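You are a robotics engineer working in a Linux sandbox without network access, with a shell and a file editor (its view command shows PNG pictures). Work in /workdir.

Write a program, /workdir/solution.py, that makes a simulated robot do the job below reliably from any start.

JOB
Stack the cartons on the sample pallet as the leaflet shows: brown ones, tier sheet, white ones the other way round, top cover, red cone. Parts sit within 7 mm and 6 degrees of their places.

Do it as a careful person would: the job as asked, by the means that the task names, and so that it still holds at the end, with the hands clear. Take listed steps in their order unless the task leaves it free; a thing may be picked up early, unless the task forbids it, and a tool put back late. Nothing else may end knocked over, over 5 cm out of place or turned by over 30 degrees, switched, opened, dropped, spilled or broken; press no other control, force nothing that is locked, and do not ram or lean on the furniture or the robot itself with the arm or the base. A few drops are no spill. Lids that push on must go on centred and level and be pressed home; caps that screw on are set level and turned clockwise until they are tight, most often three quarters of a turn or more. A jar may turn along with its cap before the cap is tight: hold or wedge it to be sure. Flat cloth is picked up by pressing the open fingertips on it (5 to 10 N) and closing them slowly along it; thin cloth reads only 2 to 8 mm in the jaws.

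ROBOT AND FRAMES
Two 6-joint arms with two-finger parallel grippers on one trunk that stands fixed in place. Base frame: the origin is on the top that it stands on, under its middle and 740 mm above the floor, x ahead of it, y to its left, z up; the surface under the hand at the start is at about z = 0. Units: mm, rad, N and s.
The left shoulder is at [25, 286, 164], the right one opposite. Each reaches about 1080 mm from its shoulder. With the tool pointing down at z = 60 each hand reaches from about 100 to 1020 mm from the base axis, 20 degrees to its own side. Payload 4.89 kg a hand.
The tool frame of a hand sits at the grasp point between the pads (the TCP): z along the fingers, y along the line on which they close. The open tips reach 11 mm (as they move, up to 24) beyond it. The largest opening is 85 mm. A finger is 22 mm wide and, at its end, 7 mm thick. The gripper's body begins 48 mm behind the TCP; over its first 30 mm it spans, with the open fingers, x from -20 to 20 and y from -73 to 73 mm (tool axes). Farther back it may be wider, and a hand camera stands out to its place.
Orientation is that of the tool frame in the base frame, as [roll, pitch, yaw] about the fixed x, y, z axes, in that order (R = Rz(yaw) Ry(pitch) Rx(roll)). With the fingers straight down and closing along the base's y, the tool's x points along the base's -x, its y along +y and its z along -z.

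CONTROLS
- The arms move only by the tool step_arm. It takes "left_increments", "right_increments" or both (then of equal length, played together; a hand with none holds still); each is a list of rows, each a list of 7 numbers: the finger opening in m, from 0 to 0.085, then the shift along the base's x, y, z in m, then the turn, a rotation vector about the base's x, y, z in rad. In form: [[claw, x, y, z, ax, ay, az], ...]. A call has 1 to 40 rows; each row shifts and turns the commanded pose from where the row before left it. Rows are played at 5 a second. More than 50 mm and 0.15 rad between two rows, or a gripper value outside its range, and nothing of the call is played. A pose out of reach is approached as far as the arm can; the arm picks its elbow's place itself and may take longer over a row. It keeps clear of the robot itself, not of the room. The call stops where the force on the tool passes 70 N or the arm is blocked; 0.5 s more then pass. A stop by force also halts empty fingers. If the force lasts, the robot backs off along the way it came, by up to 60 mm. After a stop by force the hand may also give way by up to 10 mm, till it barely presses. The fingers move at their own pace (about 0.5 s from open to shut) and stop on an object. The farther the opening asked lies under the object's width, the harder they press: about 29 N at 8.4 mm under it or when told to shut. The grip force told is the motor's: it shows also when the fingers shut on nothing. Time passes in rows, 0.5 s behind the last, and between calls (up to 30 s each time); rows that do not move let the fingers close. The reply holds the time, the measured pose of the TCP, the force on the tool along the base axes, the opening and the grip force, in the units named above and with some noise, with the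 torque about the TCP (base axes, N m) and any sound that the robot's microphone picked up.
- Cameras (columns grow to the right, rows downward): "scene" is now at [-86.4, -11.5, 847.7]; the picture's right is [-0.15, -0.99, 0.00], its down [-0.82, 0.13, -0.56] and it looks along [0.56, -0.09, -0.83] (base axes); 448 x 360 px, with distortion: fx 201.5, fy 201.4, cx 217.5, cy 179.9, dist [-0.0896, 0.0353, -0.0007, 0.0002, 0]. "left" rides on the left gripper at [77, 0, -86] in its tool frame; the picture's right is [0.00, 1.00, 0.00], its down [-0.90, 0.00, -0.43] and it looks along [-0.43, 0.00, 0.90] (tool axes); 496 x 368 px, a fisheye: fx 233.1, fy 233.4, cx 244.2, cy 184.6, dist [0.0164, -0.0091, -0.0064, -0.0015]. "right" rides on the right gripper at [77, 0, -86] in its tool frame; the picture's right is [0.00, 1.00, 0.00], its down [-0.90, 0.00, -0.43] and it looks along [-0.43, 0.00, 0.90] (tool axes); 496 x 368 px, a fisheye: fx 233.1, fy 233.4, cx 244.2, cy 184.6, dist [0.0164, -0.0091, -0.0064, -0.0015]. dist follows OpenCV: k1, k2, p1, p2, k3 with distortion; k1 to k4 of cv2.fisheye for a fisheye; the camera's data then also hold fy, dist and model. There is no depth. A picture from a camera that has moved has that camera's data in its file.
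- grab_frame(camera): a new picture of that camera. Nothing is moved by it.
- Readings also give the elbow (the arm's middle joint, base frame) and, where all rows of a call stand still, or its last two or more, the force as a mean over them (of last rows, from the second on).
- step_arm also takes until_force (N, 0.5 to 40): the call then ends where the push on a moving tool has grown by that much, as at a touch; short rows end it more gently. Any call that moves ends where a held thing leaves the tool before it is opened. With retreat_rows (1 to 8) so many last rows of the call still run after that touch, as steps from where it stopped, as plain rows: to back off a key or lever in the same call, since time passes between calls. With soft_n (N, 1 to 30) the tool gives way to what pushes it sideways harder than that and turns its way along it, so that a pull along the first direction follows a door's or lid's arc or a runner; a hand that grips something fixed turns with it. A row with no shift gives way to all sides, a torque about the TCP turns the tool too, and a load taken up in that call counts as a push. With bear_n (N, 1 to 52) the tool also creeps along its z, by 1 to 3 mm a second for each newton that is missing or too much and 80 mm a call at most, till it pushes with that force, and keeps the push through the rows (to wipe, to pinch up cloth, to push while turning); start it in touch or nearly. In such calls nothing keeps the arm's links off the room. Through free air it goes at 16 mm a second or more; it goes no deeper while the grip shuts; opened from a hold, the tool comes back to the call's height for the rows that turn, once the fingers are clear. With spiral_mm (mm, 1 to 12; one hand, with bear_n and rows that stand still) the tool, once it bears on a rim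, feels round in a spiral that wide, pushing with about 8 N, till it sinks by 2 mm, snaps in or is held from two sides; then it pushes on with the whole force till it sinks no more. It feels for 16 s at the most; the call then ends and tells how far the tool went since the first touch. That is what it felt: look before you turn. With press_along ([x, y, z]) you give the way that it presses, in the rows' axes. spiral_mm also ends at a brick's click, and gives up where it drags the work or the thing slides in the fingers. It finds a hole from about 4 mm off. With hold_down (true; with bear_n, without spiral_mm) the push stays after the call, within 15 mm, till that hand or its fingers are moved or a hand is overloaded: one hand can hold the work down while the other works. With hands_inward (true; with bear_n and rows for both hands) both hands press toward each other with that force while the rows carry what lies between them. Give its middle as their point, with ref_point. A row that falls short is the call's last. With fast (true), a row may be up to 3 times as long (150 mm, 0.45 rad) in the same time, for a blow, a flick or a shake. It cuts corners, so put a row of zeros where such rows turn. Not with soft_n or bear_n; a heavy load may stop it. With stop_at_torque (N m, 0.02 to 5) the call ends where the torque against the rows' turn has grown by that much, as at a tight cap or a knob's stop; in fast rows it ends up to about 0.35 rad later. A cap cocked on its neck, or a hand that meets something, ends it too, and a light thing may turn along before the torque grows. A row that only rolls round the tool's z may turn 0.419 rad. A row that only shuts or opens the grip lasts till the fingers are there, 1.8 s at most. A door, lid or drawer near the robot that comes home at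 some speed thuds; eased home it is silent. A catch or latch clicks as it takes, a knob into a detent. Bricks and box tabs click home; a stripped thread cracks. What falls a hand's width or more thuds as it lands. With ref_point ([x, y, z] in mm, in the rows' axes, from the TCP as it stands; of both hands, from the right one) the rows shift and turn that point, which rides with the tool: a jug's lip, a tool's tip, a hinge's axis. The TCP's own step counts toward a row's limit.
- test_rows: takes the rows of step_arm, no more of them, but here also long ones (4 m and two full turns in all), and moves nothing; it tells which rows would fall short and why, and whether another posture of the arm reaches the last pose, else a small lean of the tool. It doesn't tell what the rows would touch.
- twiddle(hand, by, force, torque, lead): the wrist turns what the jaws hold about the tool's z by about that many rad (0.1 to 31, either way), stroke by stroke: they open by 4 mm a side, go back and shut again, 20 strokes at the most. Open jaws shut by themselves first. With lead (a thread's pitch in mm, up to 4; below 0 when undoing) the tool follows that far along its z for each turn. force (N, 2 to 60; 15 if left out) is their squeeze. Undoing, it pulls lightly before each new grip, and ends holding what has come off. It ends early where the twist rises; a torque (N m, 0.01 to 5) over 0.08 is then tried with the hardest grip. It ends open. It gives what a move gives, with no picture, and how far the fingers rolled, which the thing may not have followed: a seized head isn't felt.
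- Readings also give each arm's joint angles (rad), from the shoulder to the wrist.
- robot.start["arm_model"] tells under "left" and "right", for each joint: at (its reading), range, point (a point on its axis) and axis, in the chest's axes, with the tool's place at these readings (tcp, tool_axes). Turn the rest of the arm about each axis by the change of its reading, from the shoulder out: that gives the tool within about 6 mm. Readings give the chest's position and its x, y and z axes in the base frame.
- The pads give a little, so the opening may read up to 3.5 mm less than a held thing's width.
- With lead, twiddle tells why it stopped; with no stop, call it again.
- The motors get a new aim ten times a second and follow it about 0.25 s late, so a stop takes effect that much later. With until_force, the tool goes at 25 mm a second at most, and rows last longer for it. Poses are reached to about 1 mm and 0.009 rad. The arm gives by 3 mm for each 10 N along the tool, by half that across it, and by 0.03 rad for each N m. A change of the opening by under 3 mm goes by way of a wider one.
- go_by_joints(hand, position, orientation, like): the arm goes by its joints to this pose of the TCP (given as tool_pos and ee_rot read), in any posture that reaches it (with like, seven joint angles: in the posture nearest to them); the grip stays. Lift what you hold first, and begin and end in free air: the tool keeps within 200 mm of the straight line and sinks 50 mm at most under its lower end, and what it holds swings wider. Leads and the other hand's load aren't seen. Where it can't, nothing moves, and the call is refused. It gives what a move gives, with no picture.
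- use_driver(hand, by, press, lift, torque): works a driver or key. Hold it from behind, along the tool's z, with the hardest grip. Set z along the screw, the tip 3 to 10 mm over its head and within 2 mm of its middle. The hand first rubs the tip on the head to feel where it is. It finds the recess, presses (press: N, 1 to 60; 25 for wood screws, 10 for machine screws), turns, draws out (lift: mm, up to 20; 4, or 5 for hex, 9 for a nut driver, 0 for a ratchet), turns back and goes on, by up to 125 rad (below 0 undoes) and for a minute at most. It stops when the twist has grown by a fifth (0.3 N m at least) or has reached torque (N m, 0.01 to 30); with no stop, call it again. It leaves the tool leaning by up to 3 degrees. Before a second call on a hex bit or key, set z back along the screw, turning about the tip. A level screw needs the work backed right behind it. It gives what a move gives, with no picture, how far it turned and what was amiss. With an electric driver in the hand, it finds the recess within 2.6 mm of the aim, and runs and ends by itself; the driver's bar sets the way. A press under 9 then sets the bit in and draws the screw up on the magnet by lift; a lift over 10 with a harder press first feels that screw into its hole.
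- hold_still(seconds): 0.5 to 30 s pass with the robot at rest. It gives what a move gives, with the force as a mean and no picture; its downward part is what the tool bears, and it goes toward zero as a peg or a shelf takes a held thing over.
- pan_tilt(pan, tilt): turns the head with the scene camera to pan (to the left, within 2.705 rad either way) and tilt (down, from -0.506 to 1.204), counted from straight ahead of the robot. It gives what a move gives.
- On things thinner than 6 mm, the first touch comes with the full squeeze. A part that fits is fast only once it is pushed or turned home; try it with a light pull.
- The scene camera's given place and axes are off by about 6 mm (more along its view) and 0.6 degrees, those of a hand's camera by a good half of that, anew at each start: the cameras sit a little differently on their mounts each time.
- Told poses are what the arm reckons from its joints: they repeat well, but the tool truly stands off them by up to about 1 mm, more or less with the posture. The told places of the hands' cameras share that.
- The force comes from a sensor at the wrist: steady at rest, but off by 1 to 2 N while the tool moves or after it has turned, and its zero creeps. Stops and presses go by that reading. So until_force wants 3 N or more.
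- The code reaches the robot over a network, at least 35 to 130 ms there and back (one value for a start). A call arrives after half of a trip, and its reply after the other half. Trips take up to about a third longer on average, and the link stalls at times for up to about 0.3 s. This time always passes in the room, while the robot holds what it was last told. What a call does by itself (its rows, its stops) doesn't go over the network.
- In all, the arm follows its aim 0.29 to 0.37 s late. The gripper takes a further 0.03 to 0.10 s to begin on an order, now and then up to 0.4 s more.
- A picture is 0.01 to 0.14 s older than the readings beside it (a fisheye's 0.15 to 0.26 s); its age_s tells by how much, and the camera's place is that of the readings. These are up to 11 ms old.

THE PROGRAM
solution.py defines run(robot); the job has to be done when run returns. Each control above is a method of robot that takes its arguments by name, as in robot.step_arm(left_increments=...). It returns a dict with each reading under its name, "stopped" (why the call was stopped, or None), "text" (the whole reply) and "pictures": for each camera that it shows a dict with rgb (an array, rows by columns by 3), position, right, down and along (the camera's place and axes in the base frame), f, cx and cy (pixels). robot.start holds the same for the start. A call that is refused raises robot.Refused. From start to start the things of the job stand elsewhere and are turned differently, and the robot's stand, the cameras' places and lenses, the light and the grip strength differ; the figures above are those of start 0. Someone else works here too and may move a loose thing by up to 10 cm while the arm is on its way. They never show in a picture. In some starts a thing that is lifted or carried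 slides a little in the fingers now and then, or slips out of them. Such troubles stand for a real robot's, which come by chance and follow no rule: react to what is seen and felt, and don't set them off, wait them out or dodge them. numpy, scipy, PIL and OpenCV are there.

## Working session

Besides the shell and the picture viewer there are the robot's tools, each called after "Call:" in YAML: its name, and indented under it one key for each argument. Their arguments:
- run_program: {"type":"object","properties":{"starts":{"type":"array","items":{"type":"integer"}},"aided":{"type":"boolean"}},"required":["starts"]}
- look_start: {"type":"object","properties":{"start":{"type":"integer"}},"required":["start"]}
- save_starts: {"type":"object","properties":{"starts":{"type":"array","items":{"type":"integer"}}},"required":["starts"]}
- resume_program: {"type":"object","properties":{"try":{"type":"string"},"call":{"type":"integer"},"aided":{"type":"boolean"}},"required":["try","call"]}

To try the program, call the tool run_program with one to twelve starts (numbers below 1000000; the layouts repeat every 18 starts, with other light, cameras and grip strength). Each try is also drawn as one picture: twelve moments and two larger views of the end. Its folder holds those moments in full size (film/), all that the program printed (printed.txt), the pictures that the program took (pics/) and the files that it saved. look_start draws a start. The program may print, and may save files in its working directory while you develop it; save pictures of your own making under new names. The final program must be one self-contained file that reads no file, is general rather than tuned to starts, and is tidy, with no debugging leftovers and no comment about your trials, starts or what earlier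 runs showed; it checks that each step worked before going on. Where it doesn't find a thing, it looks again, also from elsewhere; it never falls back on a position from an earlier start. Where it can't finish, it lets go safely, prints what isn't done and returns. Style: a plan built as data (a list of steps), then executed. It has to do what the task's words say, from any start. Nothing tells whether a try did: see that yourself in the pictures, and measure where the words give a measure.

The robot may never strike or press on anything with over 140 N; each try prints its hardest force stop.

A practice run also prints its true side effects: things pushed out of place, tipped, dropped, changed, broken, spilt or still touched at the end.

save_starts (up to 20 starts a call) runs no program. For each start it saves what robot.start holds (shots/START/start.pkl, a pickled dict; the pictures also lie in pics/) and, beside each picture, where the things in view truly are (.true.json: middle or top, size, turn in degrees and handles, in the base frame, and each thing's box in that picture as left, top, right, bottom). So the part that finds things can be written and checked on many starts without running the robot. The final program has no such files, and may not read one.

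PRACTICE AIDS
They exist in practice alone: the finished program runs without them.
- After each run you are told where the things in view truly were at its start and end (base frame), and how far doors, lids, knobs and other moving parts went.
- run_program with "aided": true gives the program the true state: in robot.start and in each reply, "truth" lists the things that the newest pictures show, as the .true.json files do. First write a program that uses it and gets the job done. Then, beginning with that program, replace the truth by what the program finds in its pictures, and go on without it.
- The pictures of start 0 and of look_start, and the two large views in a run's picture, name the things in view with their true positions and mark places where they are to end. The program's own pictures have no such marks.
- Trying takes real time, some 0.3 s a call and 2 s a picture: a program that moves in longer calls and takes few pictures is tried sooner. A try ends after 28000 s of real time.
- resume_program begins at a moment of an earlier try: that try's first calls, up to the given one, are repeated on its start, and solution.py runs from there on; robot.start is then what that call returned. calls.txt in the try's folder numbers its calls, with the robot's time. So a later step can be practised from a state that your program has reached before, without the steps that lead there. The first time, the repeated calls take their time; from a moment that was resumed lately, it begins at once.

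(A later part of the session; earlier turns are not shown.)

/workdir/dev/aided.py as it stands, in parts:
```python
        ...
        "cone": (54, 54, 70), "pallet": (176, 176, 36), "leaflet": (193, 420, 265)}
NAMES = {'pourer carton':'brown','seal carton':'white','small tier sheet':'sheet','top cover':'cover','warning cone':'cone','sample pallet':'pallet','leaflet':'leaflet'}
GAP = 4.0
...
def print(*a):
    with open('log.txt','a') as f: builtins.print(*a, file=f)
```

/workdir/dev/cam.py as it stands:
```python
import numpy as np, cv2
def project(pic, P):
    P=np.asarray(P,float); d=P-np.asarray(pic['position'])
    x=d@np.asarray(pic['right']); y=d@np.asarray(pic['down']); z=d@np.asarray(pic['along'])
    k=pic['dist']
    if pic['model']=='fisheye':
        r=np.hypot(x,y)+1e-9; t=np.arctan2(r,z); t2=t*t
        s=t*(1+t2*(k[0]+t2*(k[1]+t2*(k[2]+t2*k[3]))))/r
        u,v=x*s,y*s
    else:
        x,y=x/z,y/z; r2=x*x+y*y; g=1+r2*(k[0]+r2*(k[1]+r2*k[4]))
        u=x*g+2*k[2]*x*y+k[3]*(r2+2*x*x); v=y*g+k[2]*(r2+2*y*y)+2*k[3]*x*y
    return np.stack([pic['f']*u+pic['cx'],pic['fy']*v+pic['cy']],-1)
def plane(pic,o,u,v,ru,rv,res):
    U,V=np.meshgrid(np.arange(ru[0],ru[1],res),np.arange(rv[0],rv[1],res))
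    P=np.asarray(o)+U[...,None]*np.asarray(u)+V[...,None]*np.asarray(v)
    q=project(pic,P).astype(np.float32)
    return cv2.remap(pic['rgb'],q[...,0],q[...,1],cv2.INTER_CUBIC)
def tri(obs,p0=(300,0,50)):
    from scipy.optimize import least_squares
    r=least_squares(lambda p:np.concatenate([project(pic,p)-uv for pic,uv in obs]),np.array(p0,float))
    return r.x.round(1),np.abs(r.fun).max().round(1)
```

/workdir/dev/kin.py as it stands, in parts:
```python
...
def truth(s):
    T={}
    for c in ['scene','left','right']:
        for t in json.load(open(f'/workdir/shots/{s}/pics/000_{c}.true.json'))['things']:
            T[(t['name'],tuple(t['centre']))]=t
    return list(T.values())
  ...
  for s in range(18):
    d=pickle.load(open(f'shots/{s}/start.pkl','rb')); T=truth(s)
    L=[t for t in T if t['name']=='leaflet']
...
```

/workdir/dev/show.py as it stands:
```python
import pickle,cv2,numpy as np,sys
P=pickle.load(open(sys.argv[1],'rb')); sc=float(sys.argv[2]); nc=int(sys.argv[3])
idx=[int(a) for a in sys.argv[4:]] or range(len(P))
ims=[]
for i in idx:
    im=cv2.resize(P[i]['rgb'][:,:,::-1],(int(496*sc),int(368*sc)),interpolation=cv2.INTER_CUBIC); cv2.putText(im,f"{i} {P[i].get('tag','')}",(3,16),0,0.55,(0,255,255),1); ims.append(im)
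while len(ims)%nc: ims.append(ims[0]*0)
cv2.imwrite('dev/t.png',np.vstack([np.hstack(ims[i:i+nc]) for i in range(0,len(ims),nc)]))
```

```bash
cd /workdir; for s in 0 13 11 3; do echo == $s; grep -v "stopped in row 2\|placed\|  grip\|calib" runs/010_start$s/log.txt | grep -v "STEP" | grep -v "over:.*tilt [01]$" | cut -c1-260; done; tail -14 runs/010_start0/log.txt | cut -c1-130
```

```text
== 0
  over: op 48.6 held [  9.4   0.6 -38.8] tilt 15
  leaflet grip 2.8
  MOVED leaflet [ 2.52e+02 -3.18e+02  7.00e-02] -> {'name': 'leaflet', 'centre': [201.0, 30.0, 177.0], 'size': [420.0, 193.0, 265.0], 'yaw': 90.0, 'tilt': 0, 'foot_top_z': [43.0, 312.0]}
    158.8 right at [ 520.3 -200.9  102.4] goal [ 520.2 -200.9   99.8] op 15.7 ['stopped in row 1 (right hand): the force on the tool changed by as much as was asked; the commanded pose now l']
    179.3 right at [ 505.9 -143.7  141.6] goal [ 506.1 -143.4  138. ] op 48.6 ['stopped in row 1 (right hand): the force on the tool changed by as much as was asked; the commanded pose now l']
    194.3 right at [ 656.2 -653.5  130.2] goal [ 655.9 -653.9  131. ] op 0.0 ['stopped in row 6 (right hand): the held thing left the tool; the commanded pose is now the measured one']
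  LOST 
right joints allow a turn about the tool's z of: [4.363, -1.571]
chest position: [-0.1, 0.0, 164.1]
chest axes: [[1.0, 0.0, 0.0], [0.0, 1.0, 0.0], [0.0, 0.0, 1.0]]
head pan, tilt: [-0.155, 0.974]
stopped in row 6 (right hand): the held thing left the tool; the commanded pose is now the measured one
  now [{'name': 'seal carton', 'centre': [624.0, 147.0, 28.0], 'size': [110.0, 50.0, 55.0], 'yaw': -1.0, 'tilt': 0, 'foot_top_z': [0.0, 55.0]}, {'name': 'seal carton', 'centre': [494.0, -143.0, 123.0], 'size': [110.0, 50.0, 55.0], 'yaw': 0.0, 'tilt': 0, 'foot_
  over: op 48.6 held [-13.    0.6 -22.5] tilt 4
  MOVED leaflet [201.  30.  -0.] -> {'name': 'leaflet', 'centre': [253.0, -312.0, 173.0], 'size': [420.0, 193.0, 265.0], 'yaw': 95.0, 'tilt': 3, 'foot_top_z': [28.0, 317.0]}
  leaflet grip 2.8 [{'name': 'leaflet', 'centre': [253.0, -312.0, 173.0], 'size': [420.0, 193.0, 265.0], 'yaw': 95.0, 'tilt': 3, 'foot_top_z': [28.0, 317.0]}]
  MOVED leaflet [ 2.53e+02 -3.12e+02  9.00e-02] -> {'name': 'leaflet', 'centre': [255.0, -317.0, 133.0], 'size': [420.0, 193.0, 265.0], 'yaw': 95.0, 'tilt': 0, 'foot_top_z': [0.0, 265.0]}
  over: op 48.6 held [-12.1  -0.1 -22. ] tilt 3
    300.9 left at [ 519.5 -200.6  165.9] goal [ 519.8 -200.3  162.7] op 15.7 ['stopped in row 1 (left hand): the force on the tool changed by as much as was asked; the commanded pose now li']
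    321.9 left at [ 518.7 -199.3  220.1] goal [ 519.1 -199.7  217.3] op 32.9 ['stopped in row 1 (left hand): the force on the tool changed by as much as was asked; the commanded pose now li']
== 13
  leaflet grip 2.7
  MOVED leaflet [ 1.93e+02 -8.20e+01 -1.00e-01] -> {'name': 'leaflet', 'centre': [199.0, 29.0, 178.0], 'size': [420.0, 193.0, 265.0], 'yaw': 90.0, 'tilt': 1, 'foot_top_z': [44.0, 312.0]}
    177.4 right at [ 520.4 -149.9  101.3] goal [ 520.1 -149.7   98.4] op 15.7 ['stopped in row 1 (right hand): the force on the tool changed by as much as was asked; the commanded pose now l']
    199.8 right at [505.2 -92.5 142.2] goal [504.8 -92.6 139. ] op 48.9 ['stopped in row 1 (right hand): the force on the tool changed by as much as was asked; the commanded pose now l']
  MOVED leaflet [199.  30.  -0.] -> {'name': 'leaflet', 'centre': [193.0, -82.0, 178.0], 'size': [420.0, 193.0, 265.0], 'yaw': 84.0, 'tilt': 1, 'foot_top_z': [44.0, 313.0]}
  leaflet grip 3.2 [{'name': 'leaflet', 'centre': [193.0, -82.0, 178.0], 'size': [420.0, 193.0, 265.0], 'yaw': 84.0, 'tilt': 1, 'foot_top_z': [44.0, 313.0]}]
  MOVED leaflet [ 1.93e+02 -8.20e+01 -1.00e-01] -> {'name': 'leaflet', 'centre': [193.0, -81.0, 133.0], 'size': [420.0, 193.0, 265.0], 'yaw': 84.0, 'tilt': 0, 'foot_top_z': [0.0, 265.0]}
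  over: op 48.9 held [ 12.1  -0.1 -22.2] tilt 2
    316.9 left at [ 521.2 -150.1  160.2] goal [ 520.6 -150.4  157.2] op 15.7 ['stopped in row 1 (left hand): the force on the tool changed by as much as was asked; the commanded pose now li']
    340.7 left at [ 520.9 -150.7  220.3] goal [ 521.  -150.   217.3] op 32.7 ['stopped in row 1 (left hand): the force on the tool changed by as much as was asked; the commanded pose now li']
== 11
  leaflet grip 2.7
  MOVED leaflet [ 1.81e+02 -9.60e+01  1.00e-01] -> {'name': 'leaflet', 'centre': [200.0, 30.0, 177.0], 'size': [420.0, 193.0, 265.0], 'yaw': 90.0, 'tilt': 1, 'foot_top_z': [43.0, 311.0]}
  over: op 48.9 held [ 12.6   1.  -21.4] tilt 3
  over: op 48.9 held [ 11.6  -0.3 -21.6] tilt 3
    174.9 right at [ 519.5 -200.   101.6] goal [ 519.7 -199.9   99. ] op 15.6 ['stopped in row 1 (right hand): the force on the tool changed by as much as was asked; the commanded pose now l']
  MOVED white [ 608.   -474.      1.47] -> {'name': 'seal carton', 'centre': [668.0, -478.0, 28.0], 'size': [110.0, 50.0, 55.0], 'yaw': 78.0, 'tilt': 0, 'foot_top_z': [0.0, 55.0]}
    202.7 right at [ 503.9 -142.7  142.1] goal [ 503.9 -143.   138.1] op 48.3 ['stopped in row 1 (right hand): the force on the tool changed by as much as was asked; the commanded pose now l']
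  MOVED leaflet [200.  30.  -0.] -> {'name': 'leaflet', 'centre': [182.0, -95.0, 175.0], 'size': [420.0, 193.0, 265.0], 'yaw': 96.0, 'tilt': 1, 'foot_top_z': [39.0, 311.0]}
  leaflet grip 2.7 [{'name': 'leaflet', 'centre': [182.0, -95.0, 175.0], 'size': [420.0, 193.0, 265.0], 'yaw': 96.0, 'tilt': 1, 'foot_top_z': [39.0, 311.0]}]
  MOVED leaflet [ 1.82e+02 -9.50e+01  1.00e-01] -> {'name': 'leaflet', 'centre': [183.0, -95.0, 133.0], 'size': [420.0, 193.0, 265.0], 'yaw': 96.0, 'tilt': 0, 'foot_top_z': [0.0, 265.0]}
    322.1 left at [ 520.3 -200.   164.3] goal [ 520.4 -199.9  161. ] op 15.6 ['stopped in row 1 (left hand): the force on the tool changed by as much as was asked; the commanded pose now li']
    337.6 left at [389.1 183.2 151. ] goal [389. 184. 152.] op 0.0 ['stopped in row 6 (left hand): the held thing left the tool; the commanded pose is now the measured one']
  LOST .9]
left joints allow a turn about the tool's z of: [3.316, -2.793]
chest position: [0.2, 0.1, 163.9]
chest axes: [[1.0, 0.0, 0.0], [0.0, 1.0, 0.0], [0.0, 0.0, 1.0]]
head pan, tilt: [-0.257, 0.948]
stopped in row 6 (left hand): the held thing left the tool; the commanded pose is now the measured one
  now [{'name': 'warning cone', 'centre': [364.0, 185.0, 35.0], 'size': [54.0, 54.0, 70.0], 'yaw': 92.0, 'tilt': 0, 'foot_top_z': [0.0, 70.0]}]
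    357.0 left at [ 520.3 -200.4  222. ] goal [ 519.9 -200.4  219.7] op 32.4 ['stopped in row 1 (left hand): the force on the tool changed by as much as was asked; the commanded pose now li']
== 3
  MOVED brown [6.06e+02 1.27e+02 1.40e-01] -> {'name': 'pourer carton', 'centre': [517.0, 148.0, 28.0], 'size': [110.0, 50.0, 55.0], 'yaw': 6.0, 'tilt': 0, 'foot_top_z': [0.0, 55.0]}
  over: op 49.2 held [ 11.9  -0.9 -22.5] tilt 5
  leaflet grip 2.9
  MOVED leaflet [ 2.43e+02 -2.33e+02 -2.00e-02] -> {'name': 'leaflet', 'centre': [200.0, 34.0, 175.0], 'size': [420.0, 193.0, 265.0], 'yaw': 91.0, 'tilt': 3, 'foot_top_z': [32.0, 318.0]}
    184.6 right at [ 519.8 -149.9  101.9] goal [ 520.1 -149.8   98.6] op 15.6 ['stopped in row 1 (right hand): the force on the tool changed by as much as was asked; the commanded pose now l']
    207.7 right at [505.  -93.3 142.2] goal [504.9 -93.2 139.2] op 48.8 ['stopped in row 1 (right hand): the force on the tool changed by as much as was asked; the commanded pose now l']
    228.0 right at [ 526.7 -367.5  216.2] goal [ 463. -165.  216.] op 0.0 ['heard: thud', 'stopped in row 13 (right hand): the held thing left the tool; the commanded pose is now the measured one']
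  LOST a turn about the tool's z of: [4.189, -1.745]
chest position: [-0.1, 0.0, 163.9]
chest axes: [[1.0, 0.0001, 0.0], [-0.0001, 1.0, 0.0], [0.0, 0.0, 1.0]]
head pan, tilt: [-0.195, 0.967]
heard: thud
stopped in row 13 (right hand): the held thing left the tool; the commanded pose is now the measured one
  now [{'name': 'seal carton', 'centre': [631.0, 344.0, 28.0], 'size': [110.0, 50.0, 55.0], 'yaw': 175.0, 'tilt': 0, 'foot_top_z': [0.0, 55.0]}, {'name': 'seal carton', 'centre': [493.0, -93.0, 123.0], 'size': [110.0, 50.0, 55.0], 'yaw': 180.0, 'tilt': 0, 'foo
  MOVED leaflet [2.0e+02 3.4e+01 2.0e-02] -> {'name': 'leaflet', 'centre': [244.0, -227.0, 175.0], 'size': [420.0, 193.0, 265.0], 'yaw': 91.0, 'tilt': 3, 'foot_top_z': [30.0, 320.0]}
  leaflet grip 2.9 [{'name': 'leaflet', 'centre': [244.0, -227.0, 175.0], 'size': [420.0, 193.0, 265.0], 'yaw': 91.0, 'tilt': 3, 'foot_top_z': [30.0, 320.0]}]
  MOVED leaflet [ 2.44e+02 -2.27e+02  2.00e-02] -> {'name': 'leaflet', 'centre': [244.0, -234.0, 133.0], 'size': [420.0, 193.0, 265.0], 'yaw': 90.0, 'tilt': 0, 'foot_top_z': [0.0, 265.0]}
    313.6 left at [612.5 125.5 205.2] goal [ 577. -135.  216.] op 0.0 ['heard: thud', 'stopped in row 10 (left hand): the held thing left the tool; the commanded pose is now the measured one']
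  LOST  a turn about the tool's z of: [2.443, -3.491]
chest position: [0.0, -0.2, 163.9]
chest axes: [[1.0, -0.0003, 0.0], [0.0003, 1.0, 0.0], [0.0, 0.0, 1.0]]
head pan, tilt: [-0.195, 0.967]
heard: thud
stopped in row 10 (left hand): the held thing left the tool; the commanded pose is now the measured one
  now [{'name': 'seal carton', 'centre': [618.0, 245.0, 28.0], 'size': [110.0, 50.0, 55.0], 'yaw': 156.0, 'tilt': 0, 'foot_top_z': [0.0, 55.0]}, {'name': 'seal carton', 'centre': [493.0, -93.0, 123.0], 'size': [110.0, 50.0, 55.0], 'yaw': 180.0, 'tilt': 0, 'foo
    358.4 left at [ 520.5 -149.7  160.5] goal [ 520.9 -150.4  157.7] op 15.6 ['stopped in row 1 (left hand): the force on the tool changed by as much as was asked; the commanded pose now li']
    381.3 left at [ 519.4 -150.7  220.5] goal [ 519.5 -150.1  217.2] op 32.9 ['stopped in row 1 (left hand): the force on the tool changed by as much as was asked; the commanded pose now li']
  grip 48.6 28.2 dF -3.4 held [-12.8  -0.1 -20.2]
  over: op 48.6 held [-12.1  -0.1 -22. ] tilt 3
    280.5 left at [ 577.2 -185.1  147.5] goal [ 577.1 -185.1  141.5] op 48.6 ['stopped in row 2 (left hand): the force on the tool
  placed err [0.  0.  0.5] 0.0
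283.8 STEP cover [392.    40.     1.41] left clear 274.0
  grip 15.7 28.5 dF -0.2 held [  0.2   0.1 -19.1]
  over: op 15.7 held [  0.2   0.3 -24.2] tilt 0
    300.9 left at [ 519.5 -200.6  165.9] goal [ 519.8 -200.3  162.7] op 15.7 ['stopped in row 1 (left hand): the force on the tool
  placed err [ 0.  -1.   0.5] 0.0
304.0 STEP cone [350.   225.    -0.98] left clear 282.0
  grip 32.9 29.0 dF -0.2 held [  0.6  -0.2 -31.8]
  over: op 32.9 held [  0.9  -0.3 -32.3] tilt 0
    321.9 left at [ 518.7 -199.3  220.1] goal [ 519.1 -199.7  217.3] op 32.9 ['stopped in row 1 (left hand): the force on the tool
  placed err [0. 1. 0.] 0.0
```

View /workdir/runs/010_start0/film.png

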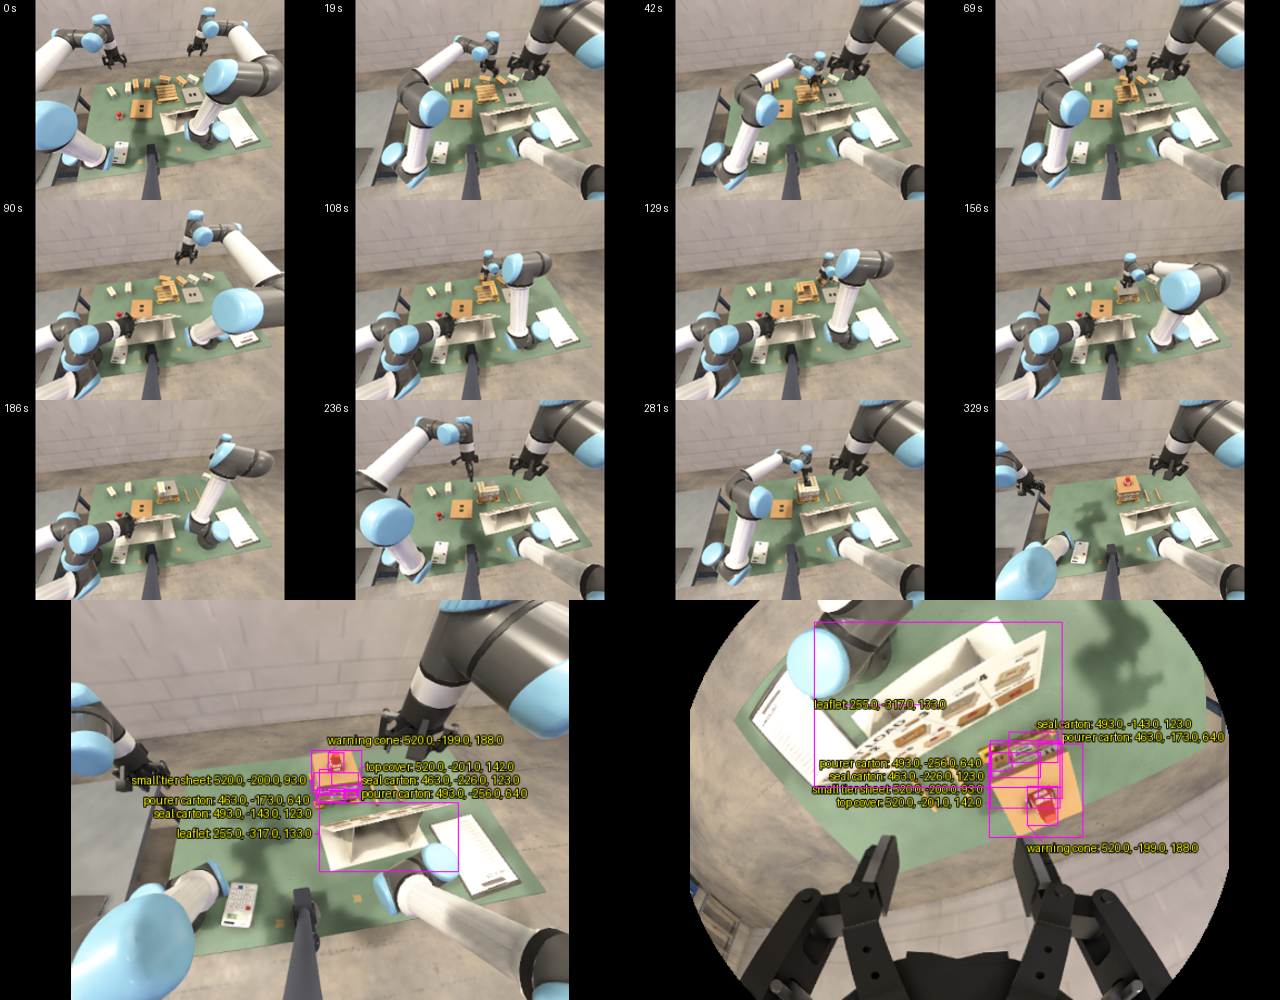

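```bash
cd /workdir; python3 -c "
import pickle
P=pickle.load(open('runs/010_start0/pics.pkl','rb'));print([(i,p['tag']) for i,p in enumerate(P)])"; python3 dev/show.py runs/010_start0/pics.pkl 0.8 4 0 1 2 3 5 6 8 9 11 12 16 17 18 32 33 37
```

```text
[(0, 'rest'), (1, 'survey'), (2, 'survey'), (3, 'leaf'), (4, 'floor'), (5, 'calib'), (6, 'calib'), (7, 'calib'), (8, 'hover brown'), (9, 'near brown'), (10, 'lift brown'), (11, 'over brown'), (12, 'after brown'), (13, 'hover brown'), (14, 'near brown'), (15, 'lift brown'), (16, 'over brown'), (17, 'after brown'), (18, 'leafgrasp'), (19, 'survey'), (20, 'survey'), (21, 'calib'), (22, 'calib'), (23, 'calib'), (24, 'hover brown'), (25, 'near brown'), (26, 'lift brown'), (27, 'over brown'), (28, 'after brown'), (29, 'hover brown'), (30, 'near brown'), (31, 'lift brown'), (32, 'over brown'), (33, 'after brown'), (34, 'hover sheet'), (35, 'near sheet'), (36, 'lift sheet'), (37, 'over sheet'), (38, 'after sheet'), (39, 'hover white'), (40, 'near white'), (41, 'lift white'), (42, 'over white'), (43, 'after white'), (44, 'hover white'), (45, 'near white'), (46, 'lift white'), (47, 'lost white'), (48, 'hover white'), (49, 'near white'), (50, 'lift white'), (51, 'over white'), (52, 'after white'), (53, 'leafheld'), (54, 'leaf'), (55, 'hover white'), (56, 'near white'), (57, 'lift white'), (58, 'over white'), (59, 'after white'), (60, 'hover white'), (61, 'near white'), (62, 'lift white'), (63, 'over white'), (64, 'after white'), (65, 'hover cover'), (66, 'near cover'), (67, 'lift cover'), (68, 'over cover'), (69, 'after cover'), (70, 'hover cone'), (71, 'near cone'), (72, 'lift cone'), (73, 'over cone'), (74, 'after cone')]
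```

View /workdir/dev/t.png

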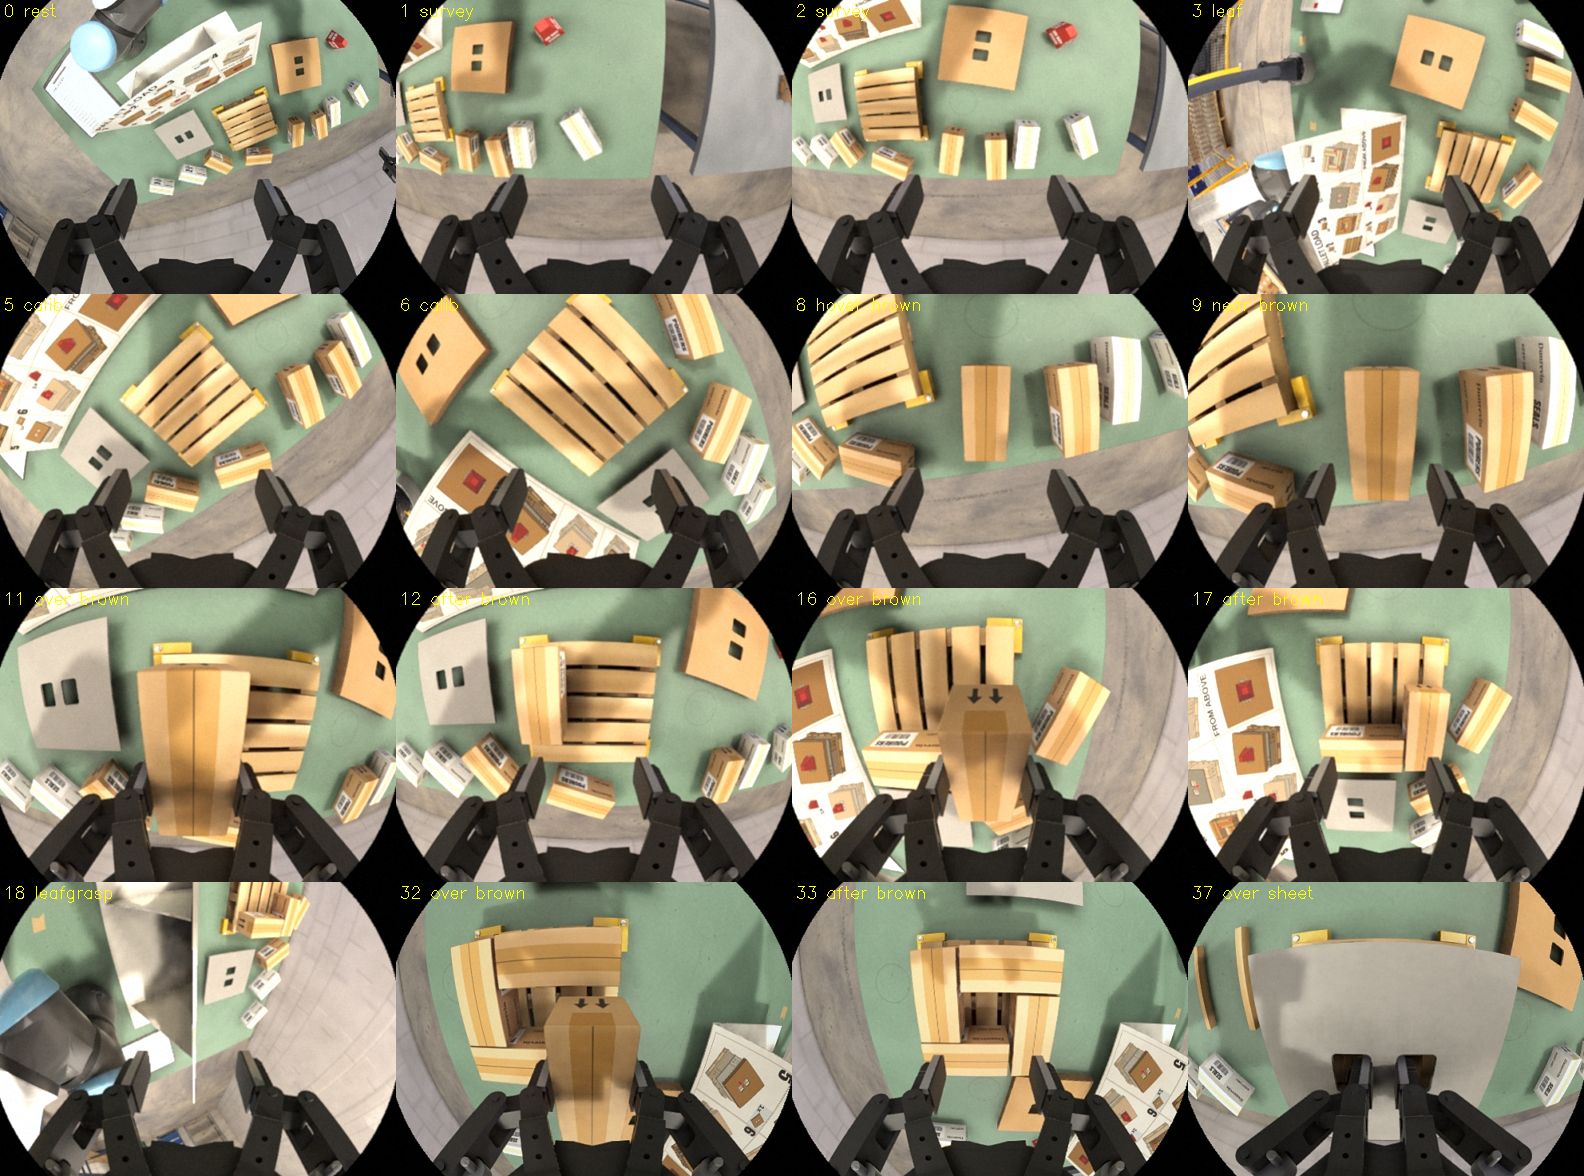

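Call:
save_starts:
  starts: [18,19,20,21,22,23,24,25,26,27,28,29,30,31,32,33,34,35]

```text
shots/18: start.pkl, pics/000_scene.true.json, pics/000_right.true.json, pics/000_left.true.json
shots/19: start.pkl, pics/000_scene.true.json, pics/000_right.true.json, pics/000_left.true.json
shots/20: start.pkl, pics/000_scene.true.json, pics/000_right.true.json, pics/000_left.true.json
shots/21: start.pkl, pics/000_scene.true.json, pics/000_right.true.json, pics/000_left.true.json
shots/22: start.pkl, pics/000_scene.true.json, pics/000_right.true.json, pics/000_left.true.json
shots/23: start.pkl, pics/000_scene.true.json, pics/000_right.true.json, pics/000_left.true.json
shots/24: start.pkl, pics/000_scene.true.json, pics/000_right.true.json, pics/000_left.true.json
shots/25: start.pkl, pics/000_scene.true.json, pics/000_right.true.json, pics/000_left.true.json
shots/26: start.pkl, pics/000_scene.true.json, pics/000_right.true.json, pics/000_left.true.json
shots/27: start.pkl, pics/000_scene.true.json, pics/000_right.true.json, pics/000_left.true.json
shots/28: start.pkl, pics/000_scene.true.json, pics/000_right.true.json, pics/000_left.true.json
shots/29: start.pkl, pics/000_scene.true.json, pics/000_right.true.json, pics/000_left.true.json
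shots/30: start.pkl, pics/000_scene.true.json, pics/000_right.true.json, pics/000_left.true.json
shots/31: start.pkl, pics/000_scene.true.json, pics/000_right.true.json, pics/000_left.true.json
shots/32: start.pkl, pics/000_scene.true.json, pics/000_right.true.json, pics/000_left.true.json
shots/33: start.pkl, pics/000_scene.true.json, pics/000_right.true.json, pics/000_left.true.json
shots/34: start.pkl, pics/000_scene.true.json, pics/000_right.true.json, pics/000_left.true.json
shots/35: start.pkl, pics/000_scene.true.json, pics/000_right.true.json, pics/000_left.true.json
```

```bash
cd /workdir; cat > dev/col.py <<'E'
import pickle,cv2,numpy as np,sys,json,glob
sys.path.insert(0,'dev')
from cam import *
from kin import truth
from collections import defaultdict
S=defaultdict(list)
def add(p,T):
    im=cv2.GaussianBlur(p['rgb'].astype(np.float32),(0,0),0.8)
    def at(P):
        q=project(p,P); 
        ok=(q[:,1]>3)&(q[:,1]<205)&(np.hypot(q[:,0]-244,q[:,1]-184)<235)
        if ok.mean()<0.9: return None
        q=q[ok].round().astype(int); return np.median(im[q[:,1],q[:,0]],0)
    g=im[:200,60:430].reshape(-1,3); g=g[(g[:,1]>g[:,0]*1.03)&(g[:,1]>g[:,2])&(g[:,1]>50)]; tab=np.median(g,0); S['table'].append((tab,tab))
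    for t in T:
        a=np.radians(t['yaw']);u=np.array([np.cos(a),np.sin(a),0]);v=np.array([-u[1],u[0],0]); c=np.array([*t['centre'][:2],t['foot_top_z'][1]])
        if t['foot_top_z'][0]>20: continue
        if 'carton' in t['name']:
            L={'margin':[c+i*u+j*v for i in(-30,-10,10,30) for j in(-18,18)],'tape':[c+i*u+j*v for i in(-30,-10,10,30) for j in(-4,4)]}
        elif 'cone' in t['name']: L={'':[c+i*u+j*v for i in(-3,3) for j in(-3,3)]}
        elif t['name'] in('top cover','small tier sheet','sample pallet'): L={'':[c+i*u+j*v for i in(-60,0,60) for j in(-70,70)]}
        else: continue
        for k,P in L.items():
            r=at(np.array(P))
            if r is not None: S[t['name']+k].append((r,tab))
for s in range(36):
    d=pickle.load(open(f'shots/{s}/start.pkl','rb'))
    for c in('left','right'): add(d['pictures'][c],truth(s))
for f in glob.glob('runs/010*/pics.pkl')+['runs/007_start2/pics.pkl']:
    for p in pickle.load(open(f,'rb'))[:8]:
        if p['cam']!='scene': add(p,p['truth'])
np.set_printoptions(precision=2,suppress=True,linewidth=200)
for k,v in S.items():
    c=np.array([a for a,b in v]); t=np.array([b for a,b in v])
    f=lambda c,i,j:(c[:,i]-c[:,j])/(c[:,i]+c[:,j]+10)
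    pc=[0,2,50,98,100]
    print(f'{k:22s}',len(v),'rg',np.percentile(f(c,0,1),pc),'rb',np.percentile(f(c,0,2),pc),'green',np.percentile((2*c[:,1]-c[:,0]-c[:,2])/c.sum(1),pc),'G',np.percentile(c[:,1],[0,50,100]).round())
P=pickle.load(open('runs/010_start0/pics.pkl','rb'))
R=(-100,100)
def grid(im,res,step=10):
    im=im[:,:,::-1].copy();n=im.shape[0]
    for k in range(-10,11):
        for j in range(-10,11): cv2.circle(im,(int(n/2+k*step/res),int(n/2+j*step/res)),1,(255,0,0),-1)
    return im
Q=pickle.load(open('runs/007_start2/pics.pkl','rb'))
a=np.radians(169);u=np.array([np.cos(a),np.sin(a),0]);v=np.array([-u[1],u[0],0])
A=plane(Q[7],[520,-150,36],[0,1,0],[1,0,0],R,R,0.25);B=plane(P[9],[643,-36,55],v,u,(-40,40),(-40,40),0.1)
def edges(pr,res,th):
    g=np.gradient(cv2.GaussianBlur(pr[None].astype(float),(0,0),2)[0]); a=np.abs(g)
    return [(round((i-400)*res,1),'+' if g[i]>0 else '-') for i in range(1,799) if a[i]>a[i-1] and a[i]>=a[i+1] and a[i]>th]
print(edges(A[:,250:330,0].mean(1),0.25,4)); print(edges(A[390:450,:,0].mean(0),0.25,4)); print(edges(B[200:600,:,2].mean(0),0.1,0.6))
E
python3 dev/col.py
```

```text
table                  112 rg [-0.12 -0.1  -0.07 -0.05 -0.03] rb [-0.08 -0.04  0.01  0.05  0.07] green [0.08 0.08 0.11 0.13 0.14] G [100. 142. 192.]
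pourer cartontape      162 rg [0.05 0.06 0.13 0.17 0.19] rb [0.24 0.25 0.36 0.44 0.45] green [-0.02 -0.    0.03  0.08  0.1 ] G [ 74. 161. 230.]
pourer cartonmargin    137 rg [-0.    0.    0.09  0.14  0.16] rb [0.11 0.13 0.25 0.33 0.36] green [-0.02 -0.    0.02  0.08  0.09] G [ 94. 182. 255.]
seal cartonmargin      113 rg [-0.03 -0.02  0.    0.04  0.04] rb [-0.03 -0.02  0.03  0.11  0.13] green [-0.01 -0.    0.01  0.05  0.08] G [151. 240. 255.]
seal cartontape        128 rg [-0.02 -0.01  0.03  0.07  0.07] rb [0.02 0.03 0.15 0.22 0.24] green [0.01 0.02 0.05 0.07 0.07] G [129. 222. 255.]
top cover              46 rg [0.09 0.1  0.12 0.16 0.16] rb [0.24 0.24 0.3  0.35 0.35] green [-0.01 -0.01  0.01  0.03  0.03] G [ 81. 154. 210.]
warning cone           47 rg [0.31 0.31 0.41 0.46 0.49] rb [0.32 0.36 0.45 0.53 0.55] green [-0.39 -0.36 -0.31 -0.23 -0.21] G [ 43.  94. 128.]
sample pallet          71 rg [0.05 0.07 0.1  0.13 0.15] rb [0.19 0.22 0.27 0.32 0.36] green [-0.    0.01  0.03  0.05  0.06] G [119. 165. 218.]
small tier sheet       33 rg [-0.02 -0.01  0.03  0.05  0.06] rb [-0.02 -0.    0.06  0.11  0.12] green [-0.02 -0.01  0.01  0.02  0.02] G [130. 166. 234.]
[(-99.2, '+'), (-82.2, '+'), (-52.2, '-'), (-45.8, '+'), (-15.8, '-'), (-11.8, '+'), (-9.0, '+'), (20.5, '-'), (27.0, '+'), (57.0, '-'), (63.0, '+')]
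[(-95.8, '-'), (-92.0, '+'), (83.8, '-')]
[(-25.1, '-'), (-23.5, '+'), (-10.4, '-'), (0.2, '-'), (1.6, '+'), (12.8, '+'), (25.6, '-'), (27.1, '+'), (39.5, '-')]
```

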